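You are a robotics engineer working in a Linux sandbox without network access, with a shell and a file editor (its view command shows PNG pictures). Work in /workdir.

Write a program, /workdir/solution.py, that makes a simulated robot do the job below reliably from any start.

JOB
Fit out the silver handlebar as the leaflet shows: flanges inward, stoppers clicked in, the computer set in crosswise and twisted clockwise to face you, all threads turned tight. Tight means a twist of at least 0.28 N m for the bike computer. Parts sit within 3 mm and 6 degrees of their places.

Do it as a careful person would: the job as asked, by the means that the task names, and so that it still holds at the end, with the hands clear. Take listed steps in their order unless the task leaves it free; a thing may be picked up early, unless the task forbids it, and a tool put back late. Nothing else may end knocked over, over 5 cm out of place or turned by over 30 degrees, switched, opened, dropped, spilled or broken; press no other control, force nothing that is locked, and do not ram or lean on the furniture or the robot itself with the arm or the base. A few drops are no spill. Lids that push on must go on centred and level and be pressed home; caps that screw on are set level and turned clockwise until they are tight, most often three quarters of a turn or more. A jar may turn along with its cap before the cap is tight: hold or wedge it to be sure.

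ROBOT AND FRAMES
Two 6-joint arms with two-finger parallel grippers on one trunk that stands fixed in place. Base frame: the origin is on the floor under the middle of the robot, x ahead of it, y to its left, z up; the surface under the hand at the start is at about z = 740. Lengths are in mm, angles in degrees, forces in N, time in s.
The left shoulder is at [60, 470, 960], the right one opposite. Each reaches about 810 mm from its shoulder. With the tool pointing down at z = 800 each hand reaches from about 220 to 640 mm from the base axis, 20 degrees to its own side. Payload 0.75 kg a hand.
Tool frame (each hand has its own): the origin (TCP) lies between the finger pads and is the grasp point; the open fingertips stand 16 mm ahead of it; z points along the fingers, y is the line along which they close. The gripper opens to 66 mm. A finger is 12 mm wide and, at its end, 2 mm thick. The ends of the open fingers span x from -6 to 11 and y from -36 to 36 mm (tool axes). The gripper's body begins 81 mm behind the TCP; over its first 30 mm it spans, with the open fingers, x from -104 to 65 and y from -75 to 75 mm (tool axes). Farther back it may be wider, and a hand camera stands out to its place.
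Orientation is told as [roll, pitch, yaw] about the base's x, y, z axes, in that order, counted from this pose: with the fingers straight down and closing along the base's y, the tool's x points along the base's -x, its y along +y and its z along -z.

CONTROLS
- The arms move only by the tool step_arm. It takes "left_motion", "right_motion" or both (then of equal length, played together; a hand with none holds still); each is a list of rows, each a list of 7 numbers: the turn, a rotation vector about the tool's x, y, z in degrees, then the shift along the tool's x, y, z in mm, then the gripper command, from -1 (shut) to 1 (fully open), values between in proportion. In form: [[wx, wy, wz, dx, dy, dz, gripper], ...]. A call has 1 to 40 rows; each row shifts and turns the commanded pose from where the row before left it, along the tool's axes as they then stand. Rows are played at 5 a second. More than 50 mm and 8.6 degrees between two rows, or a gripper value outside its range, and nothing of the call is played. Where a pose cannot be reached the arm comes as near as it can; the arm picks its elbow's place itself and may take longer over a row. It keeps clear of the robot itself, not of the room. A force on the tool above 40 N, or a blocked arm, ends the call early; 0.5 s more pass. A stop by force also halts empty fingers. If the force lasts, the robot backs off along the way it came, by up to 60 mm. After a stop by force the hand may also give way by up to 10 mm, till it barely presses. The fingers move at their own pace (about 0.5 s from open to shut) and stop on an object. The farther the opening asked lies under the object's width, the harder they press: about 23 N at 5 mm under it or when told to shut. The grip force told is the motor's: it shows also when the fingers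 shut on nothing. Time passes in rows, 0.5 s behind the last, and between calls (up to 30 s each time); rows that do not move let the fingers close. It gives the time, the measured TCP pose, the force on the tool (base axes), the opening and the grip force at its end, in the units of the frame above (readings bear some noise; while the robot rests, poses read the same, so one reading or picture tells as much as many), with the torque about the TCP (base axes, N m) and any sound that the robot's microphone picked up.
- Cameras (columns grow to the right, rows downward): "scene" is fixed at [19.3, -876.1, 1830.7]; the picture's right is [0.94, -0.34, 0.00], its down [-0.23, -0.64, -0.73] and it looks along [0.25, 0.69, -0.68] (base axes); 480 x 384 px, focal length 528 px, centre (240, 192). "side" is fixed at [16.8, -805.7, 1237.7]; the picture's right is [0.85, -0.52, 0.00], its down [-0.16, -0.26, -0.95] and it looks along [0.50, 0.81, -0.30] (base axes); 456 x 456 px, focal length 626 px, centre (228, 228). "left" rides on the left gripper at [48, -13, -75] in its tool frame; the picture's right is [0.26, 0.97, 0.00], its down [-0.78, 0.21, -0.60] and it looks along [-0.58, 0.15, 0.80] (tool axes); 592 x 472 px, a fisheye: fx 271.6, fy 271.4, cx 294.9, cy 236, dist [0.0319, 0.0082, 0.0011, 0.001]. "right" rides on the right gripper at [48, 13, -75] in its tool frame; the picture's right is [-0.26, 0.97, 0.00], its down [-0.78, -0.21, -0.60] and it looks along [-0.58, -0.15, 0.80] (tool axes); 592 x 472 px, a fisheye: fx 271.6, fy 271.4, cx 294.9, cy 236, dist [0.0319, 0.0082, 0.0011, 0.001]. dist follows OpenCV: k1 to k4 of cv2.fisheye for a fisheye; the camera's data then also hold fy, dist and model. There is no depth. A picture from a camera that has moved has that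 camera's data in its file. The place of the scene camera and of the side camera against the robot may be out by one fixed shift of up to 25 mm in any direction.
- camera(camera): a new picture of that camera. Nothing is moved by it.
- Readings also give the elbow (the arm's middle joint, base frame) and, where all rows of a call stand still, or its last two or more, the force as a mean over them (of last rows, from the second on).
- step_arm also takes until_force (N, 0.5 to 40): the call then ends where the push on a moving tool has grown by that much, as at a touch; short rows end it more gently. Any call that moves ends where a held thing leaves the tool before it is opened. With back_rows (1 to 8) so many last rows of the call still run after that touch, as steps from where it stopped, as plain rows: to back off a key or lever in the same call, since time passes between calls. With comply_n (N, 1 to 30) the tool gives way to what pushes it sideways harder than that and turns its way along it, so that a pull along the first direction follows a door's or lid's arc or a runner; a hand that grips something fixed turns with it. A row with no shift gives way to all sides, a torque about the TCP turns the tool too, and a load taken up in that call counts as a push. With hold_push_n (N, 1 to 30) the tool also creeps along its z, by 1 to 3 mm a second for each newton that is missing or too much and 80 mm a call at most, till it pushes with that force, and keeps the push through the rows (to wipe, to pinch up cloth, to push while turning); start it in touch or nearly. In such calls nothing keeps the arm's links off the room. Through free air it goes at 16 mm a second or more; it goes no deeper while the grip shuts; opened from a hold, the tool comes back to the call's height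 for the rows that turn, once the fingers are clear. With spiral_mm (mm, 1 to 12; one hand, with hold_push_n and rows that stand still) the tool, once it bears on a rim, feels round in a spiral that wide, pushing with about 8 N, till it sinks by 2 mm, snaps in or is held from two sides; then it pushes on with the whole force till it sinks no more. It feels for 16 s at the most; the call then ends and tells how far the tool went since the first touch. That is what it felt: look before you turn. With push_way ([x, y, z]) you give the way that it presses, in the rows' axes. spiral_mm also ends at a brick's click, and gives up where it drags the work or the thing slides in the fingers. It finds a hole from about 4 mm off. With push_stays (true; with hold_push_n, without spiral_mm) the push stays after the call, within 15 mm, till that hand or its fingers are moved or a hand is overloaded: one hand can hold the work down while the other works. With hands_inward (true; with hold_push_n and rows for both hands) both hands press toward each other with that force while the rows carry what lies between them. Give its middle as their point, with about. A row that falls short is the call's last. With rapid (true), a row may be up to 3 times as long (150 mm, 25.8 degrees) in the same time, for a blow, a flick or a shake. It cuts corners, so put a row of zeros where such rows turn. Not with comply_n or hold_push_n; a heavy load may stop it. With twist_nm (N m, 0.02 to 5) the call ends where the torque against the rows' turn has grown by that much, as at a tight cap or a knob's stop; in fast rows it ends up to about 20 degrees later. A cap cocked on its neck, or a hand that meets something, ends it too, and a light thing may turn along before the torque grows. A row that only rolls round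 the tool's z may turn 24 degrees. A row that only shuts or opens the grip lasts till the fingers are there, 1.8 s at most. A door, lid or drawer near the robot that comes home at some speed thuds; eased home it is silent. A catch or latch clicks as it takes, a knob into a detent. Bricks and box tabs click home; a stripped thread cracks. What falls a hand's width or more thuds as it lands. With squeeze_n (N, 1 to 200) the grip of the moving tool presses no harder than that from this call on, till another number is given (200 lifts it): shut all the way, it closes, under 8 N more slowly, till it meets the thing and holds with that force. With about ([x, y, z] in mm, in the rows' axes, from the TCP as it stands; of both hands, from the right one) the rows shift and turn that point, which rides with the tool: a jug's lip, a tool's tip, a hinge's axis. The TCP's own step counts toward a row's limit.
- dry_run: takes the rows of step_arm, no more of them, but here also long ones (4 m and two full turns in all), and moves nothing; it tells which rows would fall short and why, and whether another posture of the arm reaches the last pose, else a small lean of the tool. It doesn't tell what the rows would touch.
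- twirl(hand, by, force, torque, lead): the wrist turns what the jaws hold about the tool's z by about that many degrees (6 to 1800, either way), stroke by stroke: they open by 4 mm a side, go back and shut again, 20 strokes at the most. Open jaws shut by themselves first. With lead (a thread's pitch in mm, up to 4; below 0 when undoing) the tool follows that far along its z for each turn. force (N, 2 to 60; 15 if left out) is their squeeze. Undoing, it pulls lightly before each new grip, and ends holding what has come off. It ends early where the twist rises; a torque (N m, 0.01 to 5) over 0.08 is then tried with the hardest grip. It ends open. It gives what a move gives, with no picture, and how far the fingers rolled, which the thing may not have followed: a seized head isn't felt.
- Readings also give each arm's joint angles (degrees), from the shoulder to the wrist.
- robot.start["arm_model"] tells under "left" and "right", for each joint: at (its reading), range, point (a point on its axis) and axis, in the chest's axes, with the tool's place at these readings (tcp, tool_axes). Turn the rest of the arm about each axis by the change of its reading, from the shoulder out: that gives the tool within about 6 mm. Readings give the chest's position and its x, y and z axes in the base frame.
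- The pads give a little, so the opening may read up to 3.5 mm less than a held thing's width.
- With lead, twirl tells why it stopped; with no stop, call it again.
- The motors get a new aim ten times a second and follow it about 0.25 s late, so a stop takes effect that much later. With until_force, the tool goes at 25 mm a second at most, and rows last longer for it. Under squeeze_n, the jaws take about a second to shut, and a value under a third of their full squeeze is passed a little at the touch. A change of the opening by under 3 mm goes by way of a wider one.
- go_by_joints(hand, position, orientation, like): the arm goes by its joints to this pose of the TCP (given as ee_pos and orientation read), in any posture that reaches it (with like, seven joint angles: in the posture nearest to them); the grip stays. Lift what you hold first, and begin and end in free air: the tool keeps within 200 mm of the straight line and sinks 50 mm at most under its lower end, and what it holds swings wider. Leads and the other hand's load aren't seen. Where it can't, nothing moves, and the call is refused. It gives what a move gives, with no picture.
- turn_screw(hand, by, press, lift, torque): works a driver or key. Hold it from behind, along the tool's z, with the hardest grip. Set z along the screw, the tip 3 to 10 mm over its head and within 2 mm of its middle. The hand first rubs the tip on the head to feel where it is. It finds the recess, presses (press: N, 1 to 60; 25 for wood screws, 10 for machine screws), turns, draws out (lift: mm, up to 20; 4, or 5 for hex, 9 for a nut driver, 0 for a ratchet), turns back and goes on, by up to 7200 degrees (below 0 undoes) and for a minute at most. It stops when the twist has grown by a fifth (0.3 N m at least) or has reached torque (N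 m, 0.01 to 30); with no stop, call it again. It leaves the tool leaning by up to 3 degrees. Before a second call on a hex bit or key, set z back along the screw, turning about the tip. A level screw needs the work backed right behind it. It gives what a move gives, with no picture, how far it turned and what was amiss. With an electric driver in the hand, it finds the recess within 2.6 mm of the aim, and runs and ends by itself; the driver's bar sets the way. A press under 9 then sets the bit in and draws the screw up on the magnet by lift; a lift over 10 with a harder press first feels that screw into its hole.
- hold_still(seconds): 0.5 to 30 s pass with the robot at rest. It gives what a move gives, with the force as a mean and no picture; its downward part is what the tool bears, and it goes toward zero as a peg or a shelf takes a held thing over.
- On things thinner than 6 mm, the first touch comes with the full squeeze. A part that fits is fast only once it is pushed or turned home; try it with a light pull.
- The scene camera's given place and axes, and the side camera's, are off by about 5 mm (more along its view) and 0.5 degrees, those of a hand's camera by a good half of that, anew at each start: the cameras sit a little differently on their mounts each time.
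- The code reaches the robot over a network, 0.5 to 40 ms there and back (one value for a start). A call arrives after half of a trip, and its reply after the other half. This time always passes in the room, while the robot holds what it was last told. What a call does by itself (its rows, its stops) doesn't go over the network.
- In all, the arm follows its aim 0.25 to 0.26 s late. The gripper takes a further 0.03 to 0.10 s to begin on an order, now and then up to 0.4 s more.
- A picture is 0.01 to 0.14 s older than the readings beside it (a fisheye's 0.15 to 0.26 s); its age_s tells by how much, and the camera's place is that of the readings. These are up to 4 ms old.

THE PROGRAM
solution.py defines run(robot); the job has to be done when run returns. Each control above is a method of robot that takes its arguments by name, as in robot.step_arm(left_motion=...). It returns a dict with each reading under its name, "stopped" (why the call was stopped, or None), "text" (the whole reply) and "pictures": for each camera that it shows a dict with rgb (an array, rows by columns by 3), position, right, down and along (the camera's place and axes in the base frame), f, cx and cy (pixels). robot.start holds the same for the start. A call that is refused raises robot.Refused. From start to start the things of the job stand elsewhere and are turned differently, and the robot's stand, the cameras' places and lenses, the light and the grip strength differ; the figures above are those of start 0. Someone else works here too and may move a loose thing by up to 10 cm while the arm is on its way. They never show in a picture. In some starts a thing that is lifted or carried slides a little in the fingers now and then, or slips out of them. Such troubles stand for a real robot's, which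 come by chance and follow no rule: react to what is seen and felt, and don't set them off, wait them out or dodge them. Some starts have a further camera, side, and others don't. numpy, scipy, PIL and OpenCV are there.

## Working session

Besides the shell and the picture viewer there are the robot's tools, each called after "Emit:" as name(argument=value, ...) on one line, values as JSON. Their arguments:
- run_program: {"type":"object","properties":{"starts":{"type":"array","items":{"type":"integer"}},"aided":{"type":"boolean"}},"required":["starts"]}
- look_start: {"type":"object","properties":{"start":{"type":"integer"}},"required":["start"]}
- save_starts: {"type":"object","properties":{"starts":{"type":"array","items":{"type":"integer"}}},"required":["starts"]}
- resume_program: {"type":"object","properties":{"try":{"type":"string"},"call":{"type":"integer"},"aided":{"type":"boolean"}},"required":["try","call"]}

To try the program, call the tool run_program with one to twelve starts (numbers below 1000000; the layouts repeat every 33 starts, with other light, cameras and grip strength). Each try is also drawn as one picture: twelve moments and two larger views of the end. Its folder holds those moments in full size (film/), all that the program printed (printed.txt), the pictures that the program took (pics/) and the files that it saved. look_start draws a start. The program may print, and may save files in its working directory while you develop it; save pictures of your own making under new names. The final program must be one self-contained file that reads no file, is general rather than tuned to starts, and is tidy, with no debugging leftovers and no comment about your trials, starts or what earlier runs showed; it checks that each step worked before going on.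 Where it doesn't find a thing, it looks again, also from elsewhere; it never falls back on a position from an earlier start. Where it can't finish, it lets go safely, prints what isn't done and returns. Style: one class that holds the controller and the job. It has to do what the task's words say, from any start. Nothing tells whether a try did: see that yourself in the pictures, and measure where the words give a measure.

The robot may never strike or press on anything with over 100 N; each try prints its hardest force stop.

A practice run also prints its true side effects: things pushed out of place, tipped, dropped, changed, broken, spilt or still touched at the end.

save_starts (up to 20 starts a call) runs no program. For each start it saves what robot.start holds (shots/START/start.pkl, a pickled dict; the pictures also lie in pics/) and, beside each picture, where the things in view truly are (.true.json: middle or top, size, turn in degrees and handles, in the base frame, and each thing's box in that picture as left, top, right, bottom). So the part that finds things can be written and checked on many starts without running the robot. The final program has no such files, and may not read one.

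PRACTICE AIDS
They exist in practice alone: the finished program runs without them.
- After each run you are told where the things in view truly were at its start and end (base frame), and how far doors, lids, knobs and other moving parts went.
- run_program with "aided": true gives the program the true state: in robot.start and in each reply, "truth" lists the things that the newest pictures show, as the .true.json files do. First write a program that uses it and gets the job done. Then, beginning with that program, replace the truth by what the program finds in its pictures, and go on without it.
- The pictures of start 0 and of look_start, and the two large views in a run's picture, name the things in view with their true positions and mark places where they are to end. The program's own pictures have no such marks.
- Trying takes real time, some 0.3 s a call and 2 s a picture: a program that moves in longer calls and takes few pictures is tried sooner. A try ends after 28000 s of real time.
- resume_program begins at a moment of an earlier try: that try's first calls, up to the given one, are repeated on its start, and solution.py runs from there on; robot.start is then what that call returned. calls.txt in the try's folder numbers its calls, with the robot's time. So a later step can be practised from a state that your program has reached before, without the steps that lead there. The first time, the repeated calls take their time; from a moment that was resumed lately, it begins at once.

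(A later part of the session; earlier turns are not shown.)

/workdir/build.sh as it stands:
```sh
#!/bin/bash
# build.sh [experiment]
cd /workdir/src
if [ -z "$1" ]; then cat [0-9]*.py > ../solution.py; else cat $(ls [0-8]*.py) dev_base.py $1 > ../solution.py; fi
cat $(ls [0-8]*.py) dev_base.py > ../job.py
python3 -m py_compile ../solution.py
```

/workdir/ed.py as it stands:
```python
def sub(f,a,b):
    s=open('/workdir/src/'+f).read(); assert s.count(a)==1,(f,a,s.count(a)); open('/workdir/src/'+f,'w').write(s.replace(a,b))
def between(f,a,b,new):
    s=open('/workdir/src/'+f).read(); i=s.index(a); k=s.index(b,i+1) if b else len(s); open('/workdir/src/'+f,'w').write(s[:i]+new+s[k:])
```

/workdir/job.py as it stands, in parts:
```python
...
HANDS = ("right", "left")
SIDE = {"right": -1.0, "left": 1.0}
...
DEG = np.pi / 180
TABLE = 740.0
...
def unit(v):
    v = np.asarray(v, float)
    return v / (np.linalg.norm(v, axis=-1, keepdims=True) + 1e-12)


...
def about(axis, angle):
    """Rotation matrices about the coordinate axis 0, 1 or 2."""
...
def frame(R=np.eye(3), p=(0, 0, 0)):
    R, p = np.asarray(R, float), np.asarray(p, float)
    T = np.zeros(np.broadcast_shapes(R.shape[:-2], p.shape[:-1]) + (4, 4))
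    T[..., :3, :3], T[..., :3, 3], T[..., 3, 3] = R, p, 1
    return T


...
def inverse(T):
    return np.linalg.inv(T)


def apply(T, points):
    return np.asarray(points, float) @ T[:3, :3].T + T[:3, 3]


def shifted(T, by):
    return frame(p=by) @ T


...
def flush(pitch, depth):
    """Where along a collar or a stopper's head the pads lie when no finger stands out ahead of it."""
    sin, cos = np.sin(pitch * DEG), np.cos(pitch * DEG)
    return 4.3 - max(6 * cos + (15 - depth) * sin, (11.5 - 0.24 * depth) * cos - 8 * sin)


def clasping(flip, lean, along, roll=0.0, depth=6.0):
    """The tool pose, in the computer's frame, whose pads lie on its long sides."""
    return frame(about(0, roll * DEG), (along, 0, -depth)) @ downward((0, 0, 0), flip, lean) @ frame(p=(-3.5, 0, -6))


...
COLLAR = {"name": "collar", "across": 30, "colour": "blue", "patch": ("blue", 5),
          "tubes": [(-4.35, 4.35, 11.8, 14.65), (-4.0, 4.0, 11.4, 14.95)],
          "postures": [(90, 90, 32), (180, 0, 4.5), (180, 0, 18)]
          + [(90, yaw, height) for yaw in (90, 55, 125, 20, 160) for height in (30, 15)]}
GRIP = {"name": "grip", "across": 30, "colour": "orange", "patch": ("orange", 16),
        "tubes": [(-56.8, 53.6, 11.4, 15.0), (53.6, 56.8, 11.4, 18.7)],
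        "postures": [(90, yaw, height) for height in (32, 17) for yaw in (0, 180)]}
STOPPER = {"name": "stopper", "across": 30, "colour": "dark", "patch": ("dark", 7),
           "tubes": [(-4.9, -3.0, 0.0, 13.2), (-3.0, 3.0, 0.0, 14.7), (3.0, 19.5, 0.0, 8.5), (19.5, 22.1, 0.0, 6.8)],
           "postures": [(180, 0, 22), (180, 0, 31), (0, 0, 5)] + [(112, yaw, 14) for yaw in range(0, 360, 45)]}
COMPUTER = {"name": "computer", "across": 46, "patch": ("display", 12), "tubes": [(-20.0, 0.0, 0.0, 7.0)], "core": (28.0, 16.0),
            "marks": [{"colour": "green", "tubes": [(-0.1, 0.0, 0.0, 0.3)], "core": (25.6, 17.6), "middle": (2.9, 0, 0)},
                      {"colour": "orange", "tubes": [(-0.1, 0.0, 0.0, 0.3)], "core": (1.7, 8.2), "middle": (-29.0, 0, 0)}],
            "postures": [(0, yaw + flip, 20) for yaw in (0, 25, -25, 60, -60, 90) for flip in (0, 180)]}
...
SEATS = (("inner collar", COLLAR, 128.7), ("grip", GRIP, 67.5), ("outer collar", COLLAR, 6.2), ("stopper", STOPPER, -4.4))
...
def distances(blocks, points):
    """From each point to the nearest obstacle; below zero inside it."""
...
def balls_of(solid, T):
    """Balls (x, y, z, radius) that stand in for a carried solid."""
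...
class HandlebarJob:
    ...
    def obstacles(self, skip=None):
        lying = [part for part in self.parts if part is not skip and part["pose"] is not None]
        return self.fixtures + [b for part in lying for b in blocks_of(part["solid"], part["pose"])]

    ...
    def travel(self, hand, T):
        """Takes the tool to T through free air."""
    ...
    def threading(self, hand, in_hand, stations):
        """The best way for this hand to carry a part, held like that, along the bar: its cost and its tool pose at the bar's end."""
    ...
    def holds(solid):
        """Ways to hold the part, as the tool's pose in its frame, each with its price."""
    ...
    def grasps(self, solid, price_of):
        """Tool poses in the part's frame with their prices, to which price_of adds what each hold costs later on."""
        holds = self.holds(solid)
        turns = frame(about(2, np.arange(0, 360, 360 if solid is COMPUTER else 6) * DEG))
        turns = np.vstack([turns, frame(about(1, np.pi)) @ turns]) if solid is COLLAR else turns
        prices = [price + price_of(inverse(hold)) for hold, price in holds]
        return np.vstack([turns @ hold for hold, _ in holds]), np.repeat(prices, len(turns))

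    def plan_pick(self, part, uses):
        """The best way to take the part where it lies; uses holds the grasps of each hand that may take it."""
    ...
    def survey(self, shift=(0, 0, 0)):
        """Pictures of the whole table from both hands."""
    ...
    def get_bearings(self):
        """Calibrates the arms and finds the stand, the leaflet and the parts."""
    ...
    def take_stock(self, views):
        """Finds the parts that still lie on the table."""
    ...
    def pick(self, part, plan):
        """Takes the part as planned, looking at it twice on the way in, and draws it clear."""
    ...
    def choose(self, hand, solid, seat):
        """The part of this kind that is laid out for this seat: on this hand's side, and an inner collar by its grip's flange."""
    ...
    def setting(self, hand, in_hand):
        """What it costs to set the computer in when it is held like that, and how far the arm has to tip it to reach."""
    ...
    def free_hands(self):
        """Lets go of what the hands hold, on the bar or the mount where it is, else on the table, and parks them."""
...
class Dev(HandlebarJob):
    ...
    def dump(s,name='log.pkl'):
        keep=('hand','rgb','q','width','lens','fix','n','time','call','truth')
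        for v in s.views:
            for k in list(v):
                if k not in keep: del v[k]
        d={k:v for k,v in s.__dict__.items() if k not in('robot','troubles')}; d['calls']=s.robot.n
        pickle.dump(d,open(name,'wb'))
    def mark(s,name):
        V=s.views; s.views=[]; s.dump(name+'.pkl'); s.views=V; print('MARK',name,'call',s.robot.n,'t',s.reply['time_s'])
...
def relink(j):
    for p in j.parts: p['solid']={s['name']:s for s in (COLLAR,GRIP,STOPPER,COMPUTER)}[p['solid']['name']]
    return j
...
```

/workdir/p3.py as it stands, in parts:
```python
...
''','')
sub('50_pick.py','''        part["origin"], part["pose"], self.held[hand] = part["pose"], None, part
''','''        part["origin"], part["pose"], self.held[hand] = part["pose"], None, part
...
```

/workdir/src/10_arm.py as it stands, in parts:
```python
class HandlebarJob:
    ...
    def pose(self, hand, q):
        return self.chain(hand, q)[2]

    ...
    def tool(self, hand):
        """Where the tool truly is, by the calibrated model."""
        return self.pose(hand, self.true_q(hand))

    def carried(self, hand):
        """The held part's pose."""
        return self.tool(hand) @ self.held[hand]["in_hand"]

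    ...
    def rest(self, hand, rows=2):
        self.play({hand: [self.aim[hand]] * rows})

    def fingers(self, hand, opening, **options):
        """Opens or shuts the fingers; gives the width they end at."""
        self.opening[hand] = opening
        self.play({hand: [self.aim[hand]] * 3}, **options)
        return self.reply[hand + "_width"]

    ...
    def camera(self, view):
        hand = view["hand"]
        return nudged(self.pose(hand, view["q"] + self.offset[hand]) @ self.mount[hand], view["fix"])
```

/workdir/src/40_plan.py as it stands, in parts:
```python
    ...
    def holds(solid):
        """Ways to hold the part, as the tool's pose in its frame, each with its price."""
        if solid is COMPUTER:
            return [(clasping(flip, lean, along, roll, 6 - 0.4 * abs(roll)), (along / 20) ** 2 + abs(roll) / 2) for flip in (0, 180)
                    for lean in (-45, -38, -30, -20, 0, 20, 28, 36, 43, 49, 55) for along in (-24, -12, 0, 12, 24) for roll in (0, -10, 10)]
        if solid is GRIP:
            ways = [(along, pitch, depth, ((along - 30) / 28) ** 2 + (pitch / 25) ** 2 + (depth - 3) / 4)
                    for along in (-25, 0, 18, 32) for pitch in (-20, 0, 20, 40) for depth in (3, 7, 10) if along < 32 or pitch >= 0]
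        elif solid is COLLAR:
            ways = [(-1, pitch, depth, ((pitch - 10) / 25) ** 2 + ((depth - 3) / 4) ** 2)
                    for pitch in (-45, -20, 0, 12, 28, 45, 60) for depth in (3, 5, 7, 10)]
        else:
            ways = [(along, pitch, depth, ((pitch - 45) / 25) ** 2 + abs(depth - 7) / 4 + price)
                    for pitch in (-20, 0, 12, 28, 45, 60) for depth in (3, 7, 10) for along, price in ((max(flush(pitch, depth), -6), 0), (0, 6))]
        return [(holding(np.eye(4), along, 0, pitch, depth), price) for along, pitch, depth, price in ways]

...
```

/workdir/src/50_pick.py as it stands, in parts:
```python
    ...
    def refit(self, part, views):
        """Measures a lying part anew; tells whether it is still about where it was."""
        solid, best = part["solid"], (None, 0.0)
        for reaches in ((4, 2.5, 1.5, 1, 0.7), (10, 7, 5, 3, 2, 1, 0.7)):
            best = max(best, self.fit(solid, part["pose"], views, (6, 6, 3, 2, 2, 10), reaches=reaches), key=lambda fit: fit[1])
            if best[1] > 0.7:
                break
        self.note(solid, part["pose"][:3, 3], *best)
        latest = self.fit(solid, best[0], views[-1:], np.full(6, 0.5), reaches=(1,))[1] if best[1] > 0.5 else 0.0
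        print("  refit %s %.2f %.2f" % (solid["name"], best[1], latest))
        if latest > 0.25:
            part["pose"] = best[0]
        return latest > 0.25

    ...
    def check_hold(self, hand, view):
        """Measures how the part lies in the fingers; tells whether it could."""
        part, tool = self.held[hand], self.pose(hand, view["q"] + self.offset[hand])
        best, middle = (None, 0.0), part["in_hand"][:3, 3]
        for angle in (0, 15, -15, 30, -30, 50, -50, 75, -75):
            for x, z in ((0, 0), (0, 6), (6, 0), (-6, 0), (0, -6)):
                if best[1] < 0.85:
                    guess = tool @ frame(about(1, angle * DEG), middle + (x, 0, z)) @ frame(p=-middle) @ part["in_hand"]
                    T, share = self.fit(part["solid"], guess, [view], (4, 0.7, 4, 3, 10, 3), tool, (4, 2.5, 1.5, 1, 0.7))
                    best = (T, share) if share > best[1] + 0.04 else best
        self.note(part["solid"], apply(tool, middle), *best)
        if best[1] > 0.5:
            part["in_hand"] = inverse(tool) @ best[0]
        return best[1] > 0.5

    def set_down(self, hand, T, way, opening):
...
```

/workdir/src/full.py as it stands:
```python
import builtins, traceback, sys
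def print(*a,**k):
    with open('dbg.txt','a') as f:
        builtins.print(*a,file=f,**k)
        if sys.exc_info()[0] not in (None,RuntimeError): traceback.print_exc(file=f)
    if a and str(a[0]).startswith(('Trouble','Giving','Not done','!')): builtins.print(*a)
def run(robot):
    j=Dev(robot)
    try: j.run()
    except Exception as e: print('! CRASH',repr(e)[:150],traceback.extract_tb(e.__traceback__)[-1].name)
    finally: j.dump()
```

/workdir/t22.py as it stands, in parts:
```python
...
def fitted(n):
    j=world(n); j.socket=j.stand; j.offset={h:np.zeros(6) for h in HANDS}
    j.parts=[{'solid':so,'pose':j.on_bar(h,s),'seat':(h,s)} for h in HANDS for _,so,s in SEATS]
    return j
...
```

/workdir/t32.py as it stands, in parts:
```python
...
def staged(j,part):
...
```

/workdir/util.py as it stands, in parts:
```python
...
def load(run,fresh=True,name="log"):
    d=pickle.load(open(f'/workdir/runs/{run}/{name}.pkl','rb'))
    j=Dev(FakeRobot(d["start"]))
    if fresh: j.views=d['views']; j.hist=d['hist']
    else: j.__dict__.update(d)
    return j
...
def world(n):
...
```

View /workdir/view/a.png

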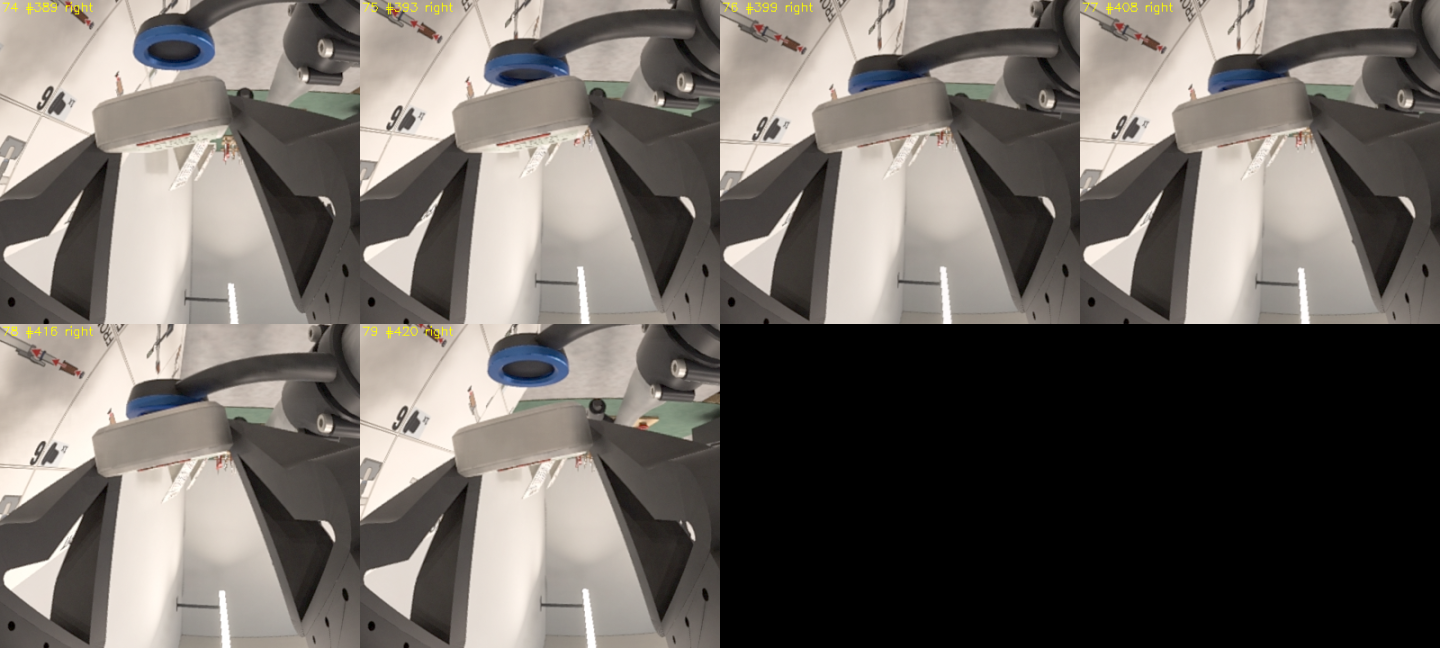

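```bash
cd /workdir && cat > t33.py <<'E'
from util import *
for run in sorted(glob.glob('runs/03[589]*')+glob.glob('runs/04*')):
    try: j=relink(load(run[5:],fresh=False))
    except Exception as e: continue
    N=[n for n in j.notes if n[0]=='computer' and n[2] is not None and n[1][2]-j.socket[2,3]>19]
    out=[]
    for n in N:
        # nearest view in which tool holds it
        best=min(j.views,key=lambda v:abs(np.linalg.norm(j.pose(v['hand'],v['q']+j.offset[v['hand']])[:3,3]-n[1])-15)+(v['width']>50)*99+(v['width']<40)*99)
        e=apply(inverse(n[2]),j.camera(best)[:3,3]); out.append('%.0f:%.2f'%(np.arcsin(unit(e)[2])/DEG,n[3]))
    print(run[5:],' '.join(out[:4]))
for lean in (-45,-38,-30,-20):
    print(lean,[round(np.arcsin(unit(apply(clasping(0,lean,a),(48,13,-75)))[2])/DEG) for a in (-24,-12,0,12,24)])
E
python3 t33.py
```

```text
035_start0 5:0.81 5:0.78 4:0.78
035_start16 6:0.87 3:0.85
035_start2 77:1.00 77:1.00 78:1.00
035_start21 
035_start4 15:0.97 20:0.98 21:0.98 21:0.95
038_start1 76:0.89 76:0.91 76:0.91
038_start11 82:0.99 82:0.99 82:1.00
038_start12 70:0.97 70:0.97 71:0.97 70:0.98
038_start2 78:1.00 77:1.00 77:1.00
038_start21 4:0.80 12:0.85 13:0.83 7:0.86
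039_start0 75:1.00 75:1.00 75:1.00
039_start12 70:0.96 70:0.96 70:0.96
039_start14 8:0.86 4:0.83 11:0.83
039_start15 72:0.95 72:0.96 72:0.96
039_start18 77:1.00 77:1.00 77:1.00 77:1.00
040_start33 17:0.99 24:0.99 30:0.99
040_start36 80:0.93 79:0.93 80:0.93
040_start39 7:0.92 4:0.92 9:0.91 7:0.93
040_start42 4:0.73 5:0.80 6:0.38 1:0.37
040_start48 -6:0.91 22:0.90 13:0.90
-45 [81, 77, 71, 64, 58]
-38 [79, 81, 77, 71, 64]
-30 [74, 79, 81, 78, 71]
-20 [65, 71, 77, 81, 79]
```

```bash
cd /workdir && python3 - <<'E'
from t22 import *
for lean in (28,36,43,49,55):
    print(lean,[round(np.arcsin(unit(apply(clasping(0,lean,a),(48,13,-75)))[2])/DEG) for a in (-24,-12,0,12,24)])
for n in (0,3,4,12,11,5,8,2,1,13):
    j=fitted(n); out=[]
    for lo,hi in ((-90,8),(8,14),(14,22),(22,45),(45,90)):
        best=(np.inf,)
        for h in HANDS:
            for hold,price in j.holds(COMPUTER):
                el=np.arcsin(unit(apply(hold,(48,13,-75)))[2])/DEG
                if lo<=el<hi and price<5: c,t=j.setting(h,inverse(hold)); best=min(best,(round(c+price,1),h[0],int(t)))
        out.append(best)
    print(n,j.stand[:2,3],*out)
E
```

```text
28 [24, 26, 30, 34, 39]
36 [17, 19, 22, 25, 29]
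43 [11, 13, 14, 17, 19]
49 [7, 7, 8, 10, 11]
55 [2, 2, 2, 3, 3]
0 [670.  85.] (np.float64(7.9), 'l', 22) (np.float64(7.8), 'l', 24) (np.float64(8.2), 'l', 26) (np.float64(9.4), 'l', 28) (np.float64(7.6), 'l', 22)
3 [620.  85.] (np.float64(3.3), 'l', 18) (np.float64(2.8), 'l', 16) (np.float64(2.6), 'l', 14) (np.float64(3.4), 'l', 18) (np.float64(2.4), 'l', 14)
4 [620.  35.] (np.float64(4.3), 'l', 18) (np.float64(4.3), 'l', 18) (np.float64(5.0), 'l', 20) (np.float64(6.7), 'l', 22) (np.float64(4.1), 'l', 16)
12 [670. -65.] (np.float64(13.7), 'r', 26) (np.float64(12.6), 'r', 28) (np.float64(13.5), 'r', 30) (np.float64(16.1), 'r', 32) (np.float64(12.2), 'r', 28)
11 [ 670. -115.] (np.float64(7.7), 'r', 20) (np.float64(7.0), 'r', 22) (np.float64(7.1), 'r', 24) (np.float64(7.9), 'r', 26) (np.float64(6.3), 'r', 22)
5 [620. -15.] (np.float64(6.4), 'r', 18) (np.float64(6.6), 'r', 20) (np.float64(7.6), 'r', 24) (np.float64(10.3), 'r', 28) (np.float64(5.9), 'r', 20)
8 [620. -65.] (np.float64(2.9), 'r', 12) (np.float64(3.0), 'r', 14) (np.float64(3.4), 'r', 14) (np.float64(4.4), 'r', 20) (np.float64(2.9), 'r', 12)
2 [ 620. -115.] (np.float64(8.3), 'r', 24) (np.float64(6.8), 'r', 22) (np.float64(4.6), 'r', 20) (np.float64(3.5), 'r', 18) (np.float64(3.0), 'r', 18)
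1 [570. -15.] (np.float64(1.4), 'r', 4) (np.float64(1.5), 'r', 6) (np.float64(1.6), 'r', 10) (np.float64(3.1), 'r', 16) (np.float64(1.4), 'r', 8)
13 [ 570. -115.] (np.float64(3.5), 'r', 16) (np.float64(2.6), 'r', 16) (np.float64(1.7), 'r', 14) (np.float64(0.9), 'r', 10) (np.float64(0.8), 'r', 10)
```

```bash
cd /workdir && python3 - <<'E'
from ed import *
sub('40_plan.py','''(along / 20) ** 2 + abs(roll) / 2) for flip in (0, 180)
                    for lean in (-45, -38, -30, -20, 0, 20, 28, 36, 43, 49, 55) for along''','''(along / 20) ** 2 + abs(roll) / 2 + max(lean - 40, 0) / 5)
                    for flip in (0, 180) for lean in (-45, -38, -30, -20, 0, 20, 28, 36, 43, 49)
                    for along''')
sub('50_pick.py','latest > 0.25:','latest > 0.4:'); sub('50_pick.py','return latest > 0.25','return latest > 0.4')
sub('50_pick.py','''        if best[1] > 0.5:
            part["in_hand"] = inverse(tool) @ best[0]
''','''        if best[1] > 0.5:
            print("  hold %s %.2f" % (part["solid"]["name"], best[1]), (inverse(tool) @ best[0] - part["in_hand"])[:3, 3], "%.0f" % (np.arccos(min(1, (inverse(tool) @ best[0])[:3, 2] @ part["in_hand"][:3, 2])) / DEG))
            part["in_hand"] = inverse(tool) @ best[0]
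''')
E
./build.sh full.py; python3 - <<'E'
from util import *
for run in sorted(glob.glob('runs/03[589]*')+glob.glob('runs/04*')):
    j=relink(load(run[5:],fresh=False))
    N=[n for n in j.notes if n[2] is not None and n[1][2]>800 and n[0]!='mount' and n[0]!='bar' and n[3]>.5 and np.linalg.norm(n[1]-n[2][:3,3])>3.5 and (abs(n[1][1]-j.stand[1,3])>370 or n[0]=='computer')]
    print(run[5:],[(n[0][:4],(n[2][:3,3]-n[1]).round(0).astype(int).tolist()) for n in N])
E
python3 t32.py 0 | tr '\n' ';'
```

```text
035_start0 []
035_start16 []
035_start2 []
035_start21 []
035_start4 [('comp', [1, 2, -5])]
038_start1 []
038_start11 []
038_start12 []
038_start2 [('stop', [1, 8, 1])]
038_start21 []
039_start0 []
039_start12 []
039_start14 []
039_start15 []
039_start18 [('stop', [1, 6, 1])]
040_start33 [('grip', [0, 1, -4])]
040_start36 [('stop', [1, 8, 1])]
040_start39 [('stop', [1, 6, 1])]
040_start42 [('stop', [0, -5, -2])]
040_start48 []
0 17s relay:l r0 c8 l r0 c8;1 1s l r0 c9;2 1s r r0 c5;3 1s l r0 c7;4 8s swivel30 relay:r r0 c11 l r0 c6;5 5s relay:l r0 c8 r r0 c8;6 26s relay:r r0 c2 r r0 c2;7 10s relay:r r0 c5 l r0 c5;8 1s r r0 c8;9 1s r r0 c6;10 1s r r0 c8;11 10s relay:r r0 c7 r r0 c6;12 9s relay:r r0 c13 r r0 c12;13 10s swivel27 relay:r r0 c5 r r0 c1;14 16s swivel30 relay:r r0 c9 l r0 c5;15 19s l r-10 c17;16 24s relay:l r0 c5 r r0 c4;17 1s l r0 c7;18 1s r r0 c17;19 1s r r0 c9;20 3s r r0 c14;21 1s l r0 c11;22 1s r r0 c13;23 1s l r0 c9;24 1s r r0 c3;25 1s r r0 c10;26 1s l r0 c7;27 21s relay:r r0 c7 r r0 c6;28 1s r r0 c10;29 1s l r0 c8;30 1s r r0 c4;31 1s r r0 c5;32 1s l r0 c12;
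```

```bash
cd /workdir && cat > t34.py <<'E'
from t32 import *
rng=np.random.default_rng(2)
for n in (1,4,12):
  for solid,seat,tilt,h in ((COLLAR,128.7,180,4.4),(COLLAR,6.2,180,4.4),(COLLAR,128.7,90,15),(GRIP,67.5,88.2,17),(STOPPER,-4.4,0,5),(STOPPER,-4.4,112,14)):
    j=world(n); j.offset={h:np.zeros(6) for h in HANDS}; hand='right'; j.socket=j.stand
    stations=np.linspace(-solid["tubes"][-1][1]-25,seat,3)
    j.uses={hand:j.grasps(solid,lambda ih:j.threading(hand,ih,stations)[0])}; out=[]; t=time.time()
    while len(out)<4:
        P=frame(about(2,rng.uniform(0,7))@about(1,tilt*DEG),(j.stand[0,3]+rng.uniform(-300,-60),j.stand[1,3]+rng.uniform(-480,-100),TABLE+h)); b=balls_of(solid,P)
        if (distances(j.obstacles()[1:],b[:,:3])>b[:,3]+3).all():
            part={'solid':solid,'pose':P}; j.parts.append(part); out.append('(%d,%d) '%tuple(P[:2,3]-j.stand[:2,3])+staged(j,part)); j.parts.pop()
    sys.stdout.write('%d %s %d %d %.0fs %s\n'%(n,solid['name'],seat,tilt,time.time()-t,' | '.join(out))); sys.stdout.flush()
E
timeout 560 python3 t34.py
```

```text
1 collar 128 180 1s (-155,-203) FAIL | (-165,-422) FAIL | (-139,-319) FAIL | (-67,-220) FAIL
1 collar 6 180 1s (-86,-185) FAIL | (-274,-440) FAIL | (-87,-221) FAIL | (-145,-325) FAIL
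1 collar 128 90 0s (-157,-152) r r-0 c5 | (-85,-246) r r0 c41 | (-180,-216) r r0 c5 | (-174,-397) r r0 c7
1 grip 67 88 1s (-179,-123) r r0 c6 | (-162,-245) r r0 c4 | (-68,-393) r r0 c6 | (-166,-464) r r0 c0
1 stopper -4 0 0s (-77,-181) FAIL | (-228,-476) FAIL | (-273,-458) FAIL | (-192,-359) FAIL
1 stopper -4 112 0s (-206,-340) r r0 c3 | (-298,-423) r r0 c0 | (-194,-365) r r0 c0 | (-285,-400) r r0 c3
4 collar 128 180 0s (-115,-455) FAIL | (-91,-178) FAIL | (-128,-406) FAIL | (-230,-439) FAIL
4 collar 6 180 1s (-132,-446) FAIL | (-86,-388) FAIL | (-88,-437) FAIL | (-284,-164) FAIL
4 collar 128 90 1s (-296,-180) r r-0 c3 | (-82,-377) r r-0 c11 | (-243,-451) r r0 c3 | (-289,-214) FAIL
4 grip 67 88 0s (-236,-475) r r0 c0 | (-70,-415) r r0 c5 | (-156,-314) r r0 c10 | (-284,-415) r r0 c1
4 stopper -4 0 0s (-278,-422) FAIL | (-150,-292) FAIL | (-76,-345) FAIL | (-122,-411) FAIL
4 stopper -4 112 0s (-286,-192) r r0 c6 | (-142,-397) r r0 c1 | (-174,-382) r r0 c3 | (-73,-438) r r0 c0
12 collar 128 180 1s (-193,-210) FAIL | (-181,-453) FAIL | (-126,-439) FAIL | (-243,-417) FAIL
12 collar 6 180 1s (-104,-219) FAIL | (-141,-273) FAIL | (-191,-205) FAIL | (-148,-294) FAIL
12 collar 128 90 0s (-113,-430) r r-0 c3 | (-79,-169) FAIL | (-211,-387) r r0 c3 | (-186,-156) r r0 c4
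12 grip 67 88 0s (-141,-158) r r0 c4 | (-86,-355) r r0 c17 | (-124,-439) r r0 c0 | (-153,-425) r r0 c1
12 stopper -4 0 0s (-190,-372) FAIL | (-187,-361) FAIL | (-88,-130) FAIL | (-97,-283) FAIL
12 stopper -4 112 2s (-297,-405) r r0 c0 | (-82,-390) r r0 c14 | (-160,-402) r r0 c0 | (-123,-244) FAIL
```

```bash
cd /workdir && cat > src/e15.py <<'E'
def run(robot):
    j=Dev(robot)
    try: body(j)
    finally: j.dump()
def body(j):
    j.get_bearings(); rng=np.random.default_rng(int(j.stand[0,3]*100))
    jobs=[(h,so,seat) for h in HANDS for _,so,seat in SEATS]+[(None,COMPUTER,0)]
    for hand,solid,seat in jobs:
        try:
            if solid is COMPUTER:
                part=[p for p in j.parts if p['solid'] is COMPUTER][0]
                plan=j.plan_pick(part,dict.fromkeys(HANDS,j.grasps(COMPUTER,lambda i:0))); hand=plan['hand']
                if plan['cost']==np.inf: continue
            else:
                part=j.choose(hand,solid,seat); stations=np.linspace(-solid["tubes"][-1][1]-25,seat,3)
                plan=j.plan_pick(part,{hand:j.grasps(solid,lambda ih:j.threading(hand,ih,stations)[0])})
                if plan['cost']==np.inf: continue
            j.pick(part,plan)
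            T=j.tool(hand); mode=rng.integers(3)
            by=[(0,0,-30),(0,0,0),(rng.uniform(-20,40),SIDE[hand]*rng.uniform(20,80),rng.uniform(0,40))][mode]
            try: j.travel(hand,shifted(T,by))
            except RuntimeError: pass
            print('!drop',solid['name'],mode,j.carried(hand)[:3,3].round())
            j.held[hand]=None; j.parts=[p for p in j.parts if p is not part]; j.fingers(hand,plan['entry'][3]); j.rest(hand,5)
            j.travel(hand,shifted(j.tool(hand),(-20,0,40)))
        except RuntimeError as e: print('!',e)
    j.free_hands(); j.views=[]; j.notes=[]; V=j.survey(); j.take_stock(V); j.mark('dropped')
E
./build.sh e15.py
```

```text
(no output)
```

Emit:
run_program(starts=[43,50,52,53,56], aided=true)

```text
start 43: the program ran to its end; ended at 267 s after 215 calls; force stops 0; side effects: hb outer left on the floor; hb grip right on the floor; picture: runs/041_start43/film.png
truly, at the start (base frame, mm): lock collar middle [372.0, 380.0, 772.0], turned -165.0 degrees; lock collar middle [426.0, 200.0, 772.0], turned 17.0 degrees; flanged grip middle [399.0, 290.0, 772.0], turned 12.0 degrees; lock collar middle [336.0, -123.0, 772.0], turned -177.0 degrees; lock collar middle [348.0, -311.0, 772.0], turned 4.0 degrees; flanged grip middle [342.0, -217.0, 772.0], turned -1.0 degrees; bar end stopper middle [426.0, 59.0, 753.0], turned -125.0 degrees; bar end stopper middle [420.0, -213.0, 753.0], turned 149.0 degrees; bike computer middle [300.0, -3.0, 750.0], turned 61.0 degrees; right grip rest middle [344.0, -254.0, 756.0], turned -86.0 degrees; left grip rest middle [410.0, 254.0, 756.0], turned -73.0 degrees
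truly, at the end (base frame, mm): lock collar middle [370.0, 381.0, 772.0], turned 17.0 degrees; lock collar middle [-1638.0, -13.0, 15.0], turned -169.0 degrees; flanged grip middle [760.0, 325.0, 757.0], turned 156.0 degrees; lock collar middle [369.0, -42.0, 755.0], turned 158.0 degrees; lock collar middle [762.0, -427.0, 755.0], turned -12.0 degrees; flanged grip middle [-939.0, -537.0, 17.0], turned 107.0 degrees; bar end stopper middle [397.0, 101.0, 753.0], turned -125.0 degrees; bar end stopper middle [394.0, -186.0, 753.0], turned 149.0 degrees; bike computer middle [288.0, 54.0, 750.0], turned 62.0 degrees; finned pad middle [400.0, -561.0, 771.0], turned -90.0 degrees; finned pad middle [400.0, -613.0, 771.0], turned -90.0 degrees; pad board middle [400.0, -585.0, 752.0], turned -90.0 degrees; cassette lockring middle [298.0, 672.0, 765.0], turned -90.0 degrees; sprocket spacer middle [380.0, 692.0, 767.0], turned -90.0 degrees; right grip rest middle [345.0, -254.0, 756.0], turned -87.0 degrees; eleven tooth sprocket middle [298.0, 757.0, 766.0], turned -90.0 degrees
  refit collar 0.95 0.96
  refit collar 0.95 0.94
  at #51 [ 1.95  0.71  1.33  0.39 -0.39  0.01] F [3.1, 4.2, -2.4] w 46.0
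!drop collar 0 [ 336. -107.  801.]
  refit grip 0.91 0.94
  refit grip 0.94 0.93
  at #65 [-0.57 -0.26 -0.66 -0.07  0.03  0.24] F [-0.6, 1.2, 1.0] w 46.6
!drop grip 2 [ 329. -242.  862.]
  refit collar 0.98 0.98
  refit collar 0.91 0.86
  at #79 [-0.39 -0.58 -0.28 -0.05  0.05 -0.3 ] F [0.0, 0.3, 1.1] w 45.8
!drop collar 0 [ 342. -311.  803.]
  refit stopper 0.97 0.97
  refit stopper 0.95 0.93
  at #94 [ 0.36 -0.03  0.89 -0.41 -0.13  0.08] F [0.0, -0.9, -2.3] w 46.6
!drop stopper 0 [ 389. -187.  777.]
  refit collar 0.98 0.98
  refit collar 0.89 0.85
  at #110 [ 0.37 -0.14  0.56 -0.04 -0.11  0.07] F [0.2, -0.2, 1.5] w 45.9
!drop collar 0 [372. 378. 803.]
  refit grip 0.91 0.93
  refit grip 0.91 0.90
  at #124 [-0.68 -0.26 -0.39 -0.12  0.19 -0.17] F [-3.2, 1.7, 1.7] w 46.5
!drop grip 2 [414. 350. 866.]
  refit collar 0.97 0.98
  refit collar 0.92 0.89
  at #138 [-0.91  0.01 -0.17 -0.05  0.15 -0.43] F [-3.2, 1.6, 1.9] w 45.5
!drop collar 1 [406. 205. 828.]
  refit stopper 0.83 0.83
  refit stopper 0.85 0.88
  at #152 [-0.43  0.33  0.38 -0.04  0.24 -0.02] F [-1.9, 2.8, 1.8] w 46.2
!drop stopper 2 [395.  97. 839.]
  refit computer 1.00 1.00
  refit computer 1.00 1.00
  at #166 [-0.34  0.36 -0.07 -0.31 -0.   -0.21] F [-2.1, 4.2, 2.2] w 61.6
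!drop computer 2 [287.  50. 832.]
MARK dropped call 215 t 267.4

start 50: the program ran to its end; ended at 279 s after 218 calls; force stops 0; side effects: none; picture: runs/041_start50/film.png
truly, at the start (base frame, mm): lock collar middle [365.0, 382.0, 772.0], turned 169.0 degrees; lock collar middle [333.0, 197.0, 772.0], turned -10.0 degrees; flanged grip middle [349.0, 289.0, 772.0], turned -14.0 degrees; lock collar middle [428.0, -164.0, 772.0], turned 153.0 degrees; lock collar middle [346.0, -333.0, 772.0], turned -26.0 degrees; flanged grip middle [387.0, -249.0, 772.0], turned -30.0 degrees; bar end stopper middle [253.0, 73.0, 753.0], turned 95.0 degrees; bar end stopper middle [448.0, -88.0, 753.0], turned 100.0 degrees; bike computer middle [295.0, -24.0, 750.0], turned -8.0 degrees; left grip rest middle [342.0, 252.0, 756.0], turned -100.0 degrees; handlebar leaflet middle [624.0, 38.0, 873.0], turned -82.0 degrees; right grip rest middle [371.0, -282.0, 756.0], turned -116.0 degrees
truly, at the end (base frame, mm): lock collar middle [366.0, 383.0, 772.0], turned -10.0 degrees; lock collar middle [457.0, 191.0, 744.0], turned 82.0 degrees; flanged grip middle [512.0, 267.0, 757.0], turned 143.0 degrees; lock collar middle [70.0, 175.0, 61.0], turned 53.0 degrees; lock collar middle [527.0, -470.0, 744.0], turned -85.0 degrees; flanged grip middle [553.0, -499.0, 757.0], turned 128.0 degrees; bar end stopper middle [250.0, 147.0, 753.0], turned 94.0 degrees; bar end stopper middle [430.0, -102.0, 752.0], turned 92.0 degrees; bike computer middle [335.0, -73.0, 750.0], turned -11.0 degrees; finned pad middle [400.0, -561.0, 771.0], turned -90.0 degrees; finned pad middle [400.0, -613.0, 771.0], turned -90.0 degrees; pad board middle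 [400.0, -585.0, 752.0], turned -90.0 degrees; cassette lockring middle [298.0, 672.0, 765.0], turned -90.0 degrees; right grip rest middle [370.0, -283.0, 756.0], turned -116.0 degrees; eleven tooth sprocket middle [298.0, 757.0, 766.0], turned -90.0 degrees; left grip rest middle [342.0, 252.0, 756.0], turned -100.0 degrees
  refit collar 1.00 1.00
  refit collar 0.97 0.99
  at #51 [-0.93  0.43 -0.34 -0.03  0.24  0.11] F [-1.7, -0.4, -1.4] w 46.0
!drop collar 1 [ 404. -157.  828.]
  refit grip 0.97 0.99
  refit grip 0.97 0.96
  at #67 [ 0.49 -0.5  -0.06 -0.11 -0.11 -0.15] F [0.6, -1.0, -1.5] w 46.3
!drop grip 2 [ 368. -356.  842.]
  refit collar 0.99 0.99
  refit collar 0.91 0.86
  at #82 [ 0.38  0.78 -0.1   0.21 -0.27 -0.18] F [0.2, 1.0, 1.7] w 45.8
!drop collar 2 [ 335. -398.  850.]
  refit stopper 0.90 0.90
  refit stopper 0.88 0.86
  at #99 [-0.93 -0.19 -0.81  0.09  0.22 -0.05] F [2.0, 2.9, -3.0] w 46.5
!drop stopper 1 [ 411. -101.  807.]
  refit collar 0.78 0.82
  refit collar 0.86 0.98
  at #115 [-0.11 -0.38 -0.08  0.01 -0.09 -0.3 ] F [2.8, -1.3, -2.5] w 46.1
!drop collar 1 [366. 379. 834.]
  refit grip 0.94 0.94
  refit grip 0.95 0.94
  at #129 [ 0.    0.75 -0.25 -0.14  0.    0.2 ] F [1.7, 0.2, 1.4] w 46.1
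!drop grip 2 [371. 306. 866.]
  refit collar 0.93 0.97
  refit collar 0.87 0.82
  at #146 [ 0.5   0.25 -0.54 -0.06 -0.2  -0.12] F [1.0, -1.0, 1.0] w 46.5
!drop collar 2 [362. 235. 865.]
  refit stopper 0.67 0.70
  refit stopper 0.80 0.89
  at #162 [-0.19  0.56  0.21 -0.05  0.16  0.06] F [-2.6, 3.0, -0.1] w 46.1
!drop stopper 2 [250. 143. 839.]
  refit computer 1.00 1.00
  refit computer 0.50 0.00
! the computer is not where it was
  return _methods._mean(a, axis=axis, dtype=dtype,
  ret = um.true_divide(
MARK dropped call 218 t 278.9

start 52: the program ran to its end; ended at 251 s after 194 calls; force stops 0; side effects: none; picture: runs/041_start52/film.png
truly, at the start (base frame, mm): lock collar middle [467.0, 311.0, 772.0], turned -173.0 degrees; lock collar middle [494.0, 125.0, 772.0], turned 8.0 degrees; flanged grip middle [481.0, 217.0, 772.0], turned 4.0 degrees; lock collar middle [400.0, -158.0, 772.0], turned 179.0 degrees; lock collar middle [400.0, -346.0, 772.0], turned 0.0 degrees; flanged grip middle [400.0, -253.0, 772.0], turned -4.0 degrees; bar end stopper middle [317.0, 189.0, 753.0], turned -169.0 degrees; bar end stopper middle [482.0, -383.0, 753.0], turned -11.0 degrees; bike computer middle [311.0, -280.0, 750.0], turned -155.0 degrees; left grip rest middle [486.0, 181.0, 756.0], turned -82.0 degrees; right grip rest middle [400.0, -290.0, 756.0], turned -90.0 degrees
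truly, at the end (base frame, mm): lock collar middle [470.0, 390.0, 755.0], turned 8.0 degrees; lock collar middle [495.0, 125.0, 772.0], turned -173.0 degrees; flanged grip middle [327.0, 179.0, 757.0], turned 21.0 degrees; lock collar middle [399.0, -159.0, 772.0], turned 0.0 degrees; lock collar middle [398.0, -346.0, 772.0], turned -1.0 degrees; flanged grip middle [746.0, -361.0, 757.0], turned 152.0 degrees; bar end stopper middle [294.0, 181.0, 753.0], turned -170.0 degrees; bar end stopper middle [467.0, -432.0, 753.0], turned -11.0 degrees; bike computer middle [303.0, -263.0, 750.0], turned -155.0 degrees; cassette lockring middle [348.0, 622.0, 765.0], turned -90.0 degrees; finned pad middle [450.0, -611.0, 771.0], turned -90.0 degrees; finned pad middle [450.0, -663.0, 771.0], turned -90.0 degrees; eleven tooth sprocket middle [348.0, 707.0, 766.0], turned -90.0 degrees; sprocket spacer middle [500.0, 606.0, 767.0], turned -90.0 degrees; pad board middle [450.0, -635.0, 752.0], turned -90.0 degrees; right grip rest middle [398.0, -290.0, 756.0], turned -90.0 degrees
  refit collar 0.96 0.96
  refit collar 0.93 0.91
  at #50 [-0.74  0.47 -0.49  0.22  0.11  0.18] F [-0.6, -0.4, -0.7] w 46.1
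!drop collar 0 [ 400. -161.  806.]
  refit grip 0.94 0.94
  refit grip 0.93 0.91
  at #64 [ 0.04 -0.38  0.3  -0.02  0.1   0.27] F [1.1, 0.8, 1.8] w 46.1
!drop grip 1 [ 399. -258.  837.]
  refit collar 0.98 0.98
  refit collar 0.94 0.93
  at #79 [-0.45 -0.46 -0.27 -0.14  0.18 -0.05] F [3.5, 1.2, -2.5] w 45.7
!drop collar 1 [ 399. -349.  836.]
  refit stopper 0.97 0.97
  refit stopper 0.96 0.94
  at #94 [ 0.47  0.31  0.59 -0.2  -0.32  0.2 ] F [1.8, 0.7, -2.7] w 46.1
!drop stopper 2 [ 467. -435.  831.]
  refit collar 0.96 0.95
  refit collar 0.92 0.89
  at #110 [ 0.21  0.56 -0.11  0.12 -0.19  0.33] F [-1.5, 0.9, 0.2] w 46.1
!drop collar 2 [471. 391. 847.]
  refit grip 0.87 0.89
  refit grip 0.87 0.91
  at #124 [ 0.58  0.3   0.38  0.15 -0.34  0.05] F [-2.3, 1.9, 1.5] w 46.1
!drop grip 1 [457. 212. 831.]
  refit stopper 0.07 0.00
! the stopper is not where it was
  refit computer 1.00 1.00
  refit computer 1.00 1.00
  at #145 [ 0.04  0.1   0.07 -0.   -0.01  0.05] F [-1.1, -0.5, -0.9] w 62.4
!drop computer 1 [ 304. -267.  820.]
MARK dropped call 194 t 251.3

start 53: the program ran to its end; ended at 250 s after 198 calls; force stops 0; side effects: none; picture: runs/041_start53/film.png
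truly, at the start (base frame, mm): lock collar middle [386.0, 225.0, 772.0], turned 168.0 degrees; lock collar middle [350.0, 40.0, 772.0], turned -11.0 degrees; flanged grip middle [368.0, 132.0, 772.0], turned -15.0 degrees; lock collar middle [400.0, -108.0, 772.0], turned 179.0 degrees; lock collar middle [400.0, -296.0, 772.0], turned 0.0 degrees; flanged grip middle [400.0, -203.0, 772.0], turned -4.0 degrees; bar end stopper middle [486.0, 179.0, 753.0], turned 133.0 degrees; bar end stopper middle [472.0, -195.0, 753.0], turned 146.0 degrees; bike computer middle [315.0, -217.0, 750.0], turned -107.0 degrees; left grip rest middle [361.0, 96.0, 756.0], turned -101.0 degrees; right grip rest middle [400.0, -240.0, 756.0], turned -90.0 degrees
truly, at the end (base frame, mm): lock collar middle [391.0, 287.0, 755.0], turned -11.0 degrees; lock collar middle [143.0, 78.0, 61.0], turned -11.0 degrees; flanged grip middle [491.0, 155.0, 757.0], turned -20.0 degrees; lock collar middle [834.0, -291.0, 755.0], turned 167.0 degrees; lock collar middle [401.0, -307.0, 772.0], turned 0.0 degrees; flanged grip middle [531.0, -215.0, 757.0], turned 169.0 degrees; bar end stopper middle [531.0, 165.0, 753.0], turned 148.0 degrees; bar end stopper middle [565.0, -203.0, 753.0], turned -113.0 degrees; bike computer middle [316.0, -214.0, 750.0], turned -107.0 degrees; finned pad middle [450.0, -561.0, 771.0], turned -90.0 degrees; finned pad middle [450.0, -613.0, 771.0], turned -90.0 degrees; cassette lockring middle [348.0, 672.0, 765.0], turned -90.0 degrees; pad board middle [450.0, -585.0, 752.0], turned -90.0 degrees; eleven tooth sprocket middle [348.0, 757.0, 766.0], turned -90.0 degrees; right grip rest middle [401.0, -240.0, 756.0], turned -90.0 degrees; spacer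 board middle [420.0, 800.0, 754.0], turned -90.0 degrees
  refit collar 0.92 0.92
  refit collar 0.94 0.97
  at #48 [ 0.41 -0.01  0.19  0.19  0.26 -0.67] F [-2.0, -2.8, 1.7] w 45.9
!drop collar 2 [ 419. -204.  852.]
  refit grip 0.96 0.96
  refit grip 0.96 0.95
  at #63 [-0.48  0.26 -0.78  0.02 -0.08 -0.01] F [2.8, 2.7, -3.3] w 46.0
!drop grip 0 [ 397. -205.  806.]
  refit collar 0.94 0.96
  refit collar 0.95 0.93
  at #77 [ 0.11  0.2  -0.26  0.12 -0.04  0.09] F [-1.7, -1.2, 1.8] w 45.9
!drop collar 0 [ 398. -309.  802.]
  refit stopper 0.11 0.00
! the stopper is not where it was
  refit collar 1.00 1.00
  refit collar 0.95 0.92
  at #98 [ 0.55 -0.09 -0.01 -0.02 -0.08 -0.03] F [-0.3, 0.5, 2.5] w 45.9
!drop collar 2 [393. 286. 837.]
  refit grip 0.94 0.94
  refit grip 0.91 0.89
  at #113 [ 0.34 -0.51 -0.12 -0.08  0.19  0.24] F [-2.9, 3.4, 0.4] w 46.5
!drop grip 2 [412. 177. 866.]
  refit collar 0.90 0.91
  refit collar 0.84 0.90
  at #130 [ 0.35  0.27  0.35 -0.01 -0.15 -0.07] F [0.6, -1.5, 2.4] w 45.9
!drop collar 1 [353.  51. 834.]
  refit stopper 0.12 0.00
! the stopper is not where it was
  refit computer 1.00 1.00
  refit computer 1.00 1.00
  at #149 [-0.16  0.3   0.19  0.06 -0.    0.18] F [-1.9, -1.6, 1.0] w 62.3
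!drop computer 1 [ 315. -215.  823.]
MARK dropped call 198 t 250.0

start 56: the program ran to its end; ended at 274 s after 226 calls; force stops 0; side effects: hb outer left on the floor; hb grip right on the floor; picture: runs/041_start56/film.png
truly, at the start (base frame, mm): lock collar middle [478.0, 450.0, 772.0], turned 162.0 degrees; lock collar middle [424.0, 270.0, 772.0], turned -17.0 degrees; flanged grip middle [451.0, 359.0, 772.0], turned -21.0 degrees; lock collar middle [449.0, -77.0, 772.0], turned 173.0 degrees; lock collar middle [429.0, -264.0, 772.0], turned -6.0 degrees; flanged grip middle [439.0, -171.0, 772.0], turned -11.0 degrees; bar end stopper middle [453.0, 119.0, 753.0], turned -5.0 degrees; bar end stopper middle [314.0, -115.0, 753.0], turned 135.0 degrees; bike computer middle [343.0, 89.0, 750.0], turned 15.0 degrees; left grip rest middle [440.0, 324.0, 756.0], turned -107.0 degrees; right grip rest middle [435.0, -208.0, 756.0], turned -96.0 degrees; handlebar leaflet middle [683.0, 3.0, 873.0], turned -77.0 degrees
truly, at the end (base frame, mm): lock collar middle [582.0, 703.0, 755.0], turned 63.0 degrees; lock collar middle [753.0, 461.0, 15.0], turned 177.0 degrees; flanged grip middle [706.0, 296.0, 757.0], turned -45.0 degrees; lock collar middle [439.0, -75.0, 775.0], turned 174.0 degrees; lock collar middle [429.0, -268.0, 772.0], turned 171.0 degrees; flanged grip middle [9.0, -415.0, 17.0], turned 148.0 degrees; bar end stopper middle [416.0, 106.0, 753.0], turned 3.0 degrees; bar end stopper middle [346.0, -134.0, 753.0], turned 135.0 degrees; bike computer middle [335.0, 83.0, 750.0], turned 10.0 degrees; finned pad middle [450.0, -511.0, 771.0], turned -90.0 degrees; finned pad middle [450.0, -563.0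, 771.0], turned -90.0 degrees; pad board middle [450.0, -535.0, 752.0], turned -90.0 degrees; cassette lockring middle [348.0, 722.0, 765.0], turned -90.0 degrees; left grip rest middle [440.0, 324.0, 756.0], turned -107.0 degrees; eleven tooth sprocket middle [348.0, 807.0, 766.0], turned -90.0 degrees; right grip rest middle [436.0, -208.0, 756.0], turned -96.0 degrees
  refit collar 0.97 0.96
  refit collar 0.89 0.85
  at #51 [-0.32  0.12 -0.51  0.16 -0.07 -0.08] F [-1.5, -0.8, 0.7] w 46.0
!drop collar 1 [440. -77. 833.]
  refit grip 0.94 0.94
  refit grip 0.89 0.90
  at #68 [ 1.11  0.    0.44  0.19 -0.14 -0.23] F [0.9, 0.2, 1.4] w 46.0
!drop grip 2 [ 426. -231.  845.]
  refit collar 0.98 0.99
  refit collar 0.86 0.82
  at #85 [ 1.27  0.87  0.48  0.39 -0.17 -0.15] F [1.5, 1.0, -0.5] w 45.4
!drop collar 0 [ 423. -268.  805.]
  refit stopper 0.99 0.99
  refit stopper 0.91 0.83
  at #103 [ 0.53  0.46 -1.53 -0.04 -0.05  0.11] F [-3.9, -2.7, 2.1] w 46.3
!drop stopper 0 [ 349. -137.  780.]
  refit collar 0.93 0.93
  refit collar 0.94 0.97
  at #120 [ 0.19 -0.46 -0.23 -0.03 -0.01 -0.05] F [3.6, -0.1, -2.7] w 45.8
!drop collar 0 [485. 465. 803.]
  refit grip 0.96 0.96
  refit grip 0.93 0.96
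  at #134 [-0.58  0.41 -0.39 -0.21  0.01  0.12] F [-3.9, 2.4, 1.3] w 46.3
!drop grip 2 [466. 416. 839.]
  refit collar 0.98 0.98
  refit collar 0.94 0.91
  at #148 [ 0.54  0.19 -0.   -0.03 -0.21 -0.1 ] F [0.5, -0.4, 1.9] w 45.6
!drop collar 1 [423. 255. 832.]
  refit stopper 1.00 1.00
  refit stopper 1.00 1.00
  at #162 [ 0.22 -0.8   0.34 -0.15 -0.14  0.22] F [-2.2, 3.6, 1.9] w 46.5
!drop stopper 0 [417. 105. 777.]
  refit computer 1.00 1.00
  refit computer 1.00 1.00
  at #177 [-0.52 -0.03 -0.22 -0.01  0.19  0.12] F [1.4, -2.3, -1.0] w 62.8
!drop computer 0 [341.  86. 793.]
MARK dropped call 226 t 274.2
```

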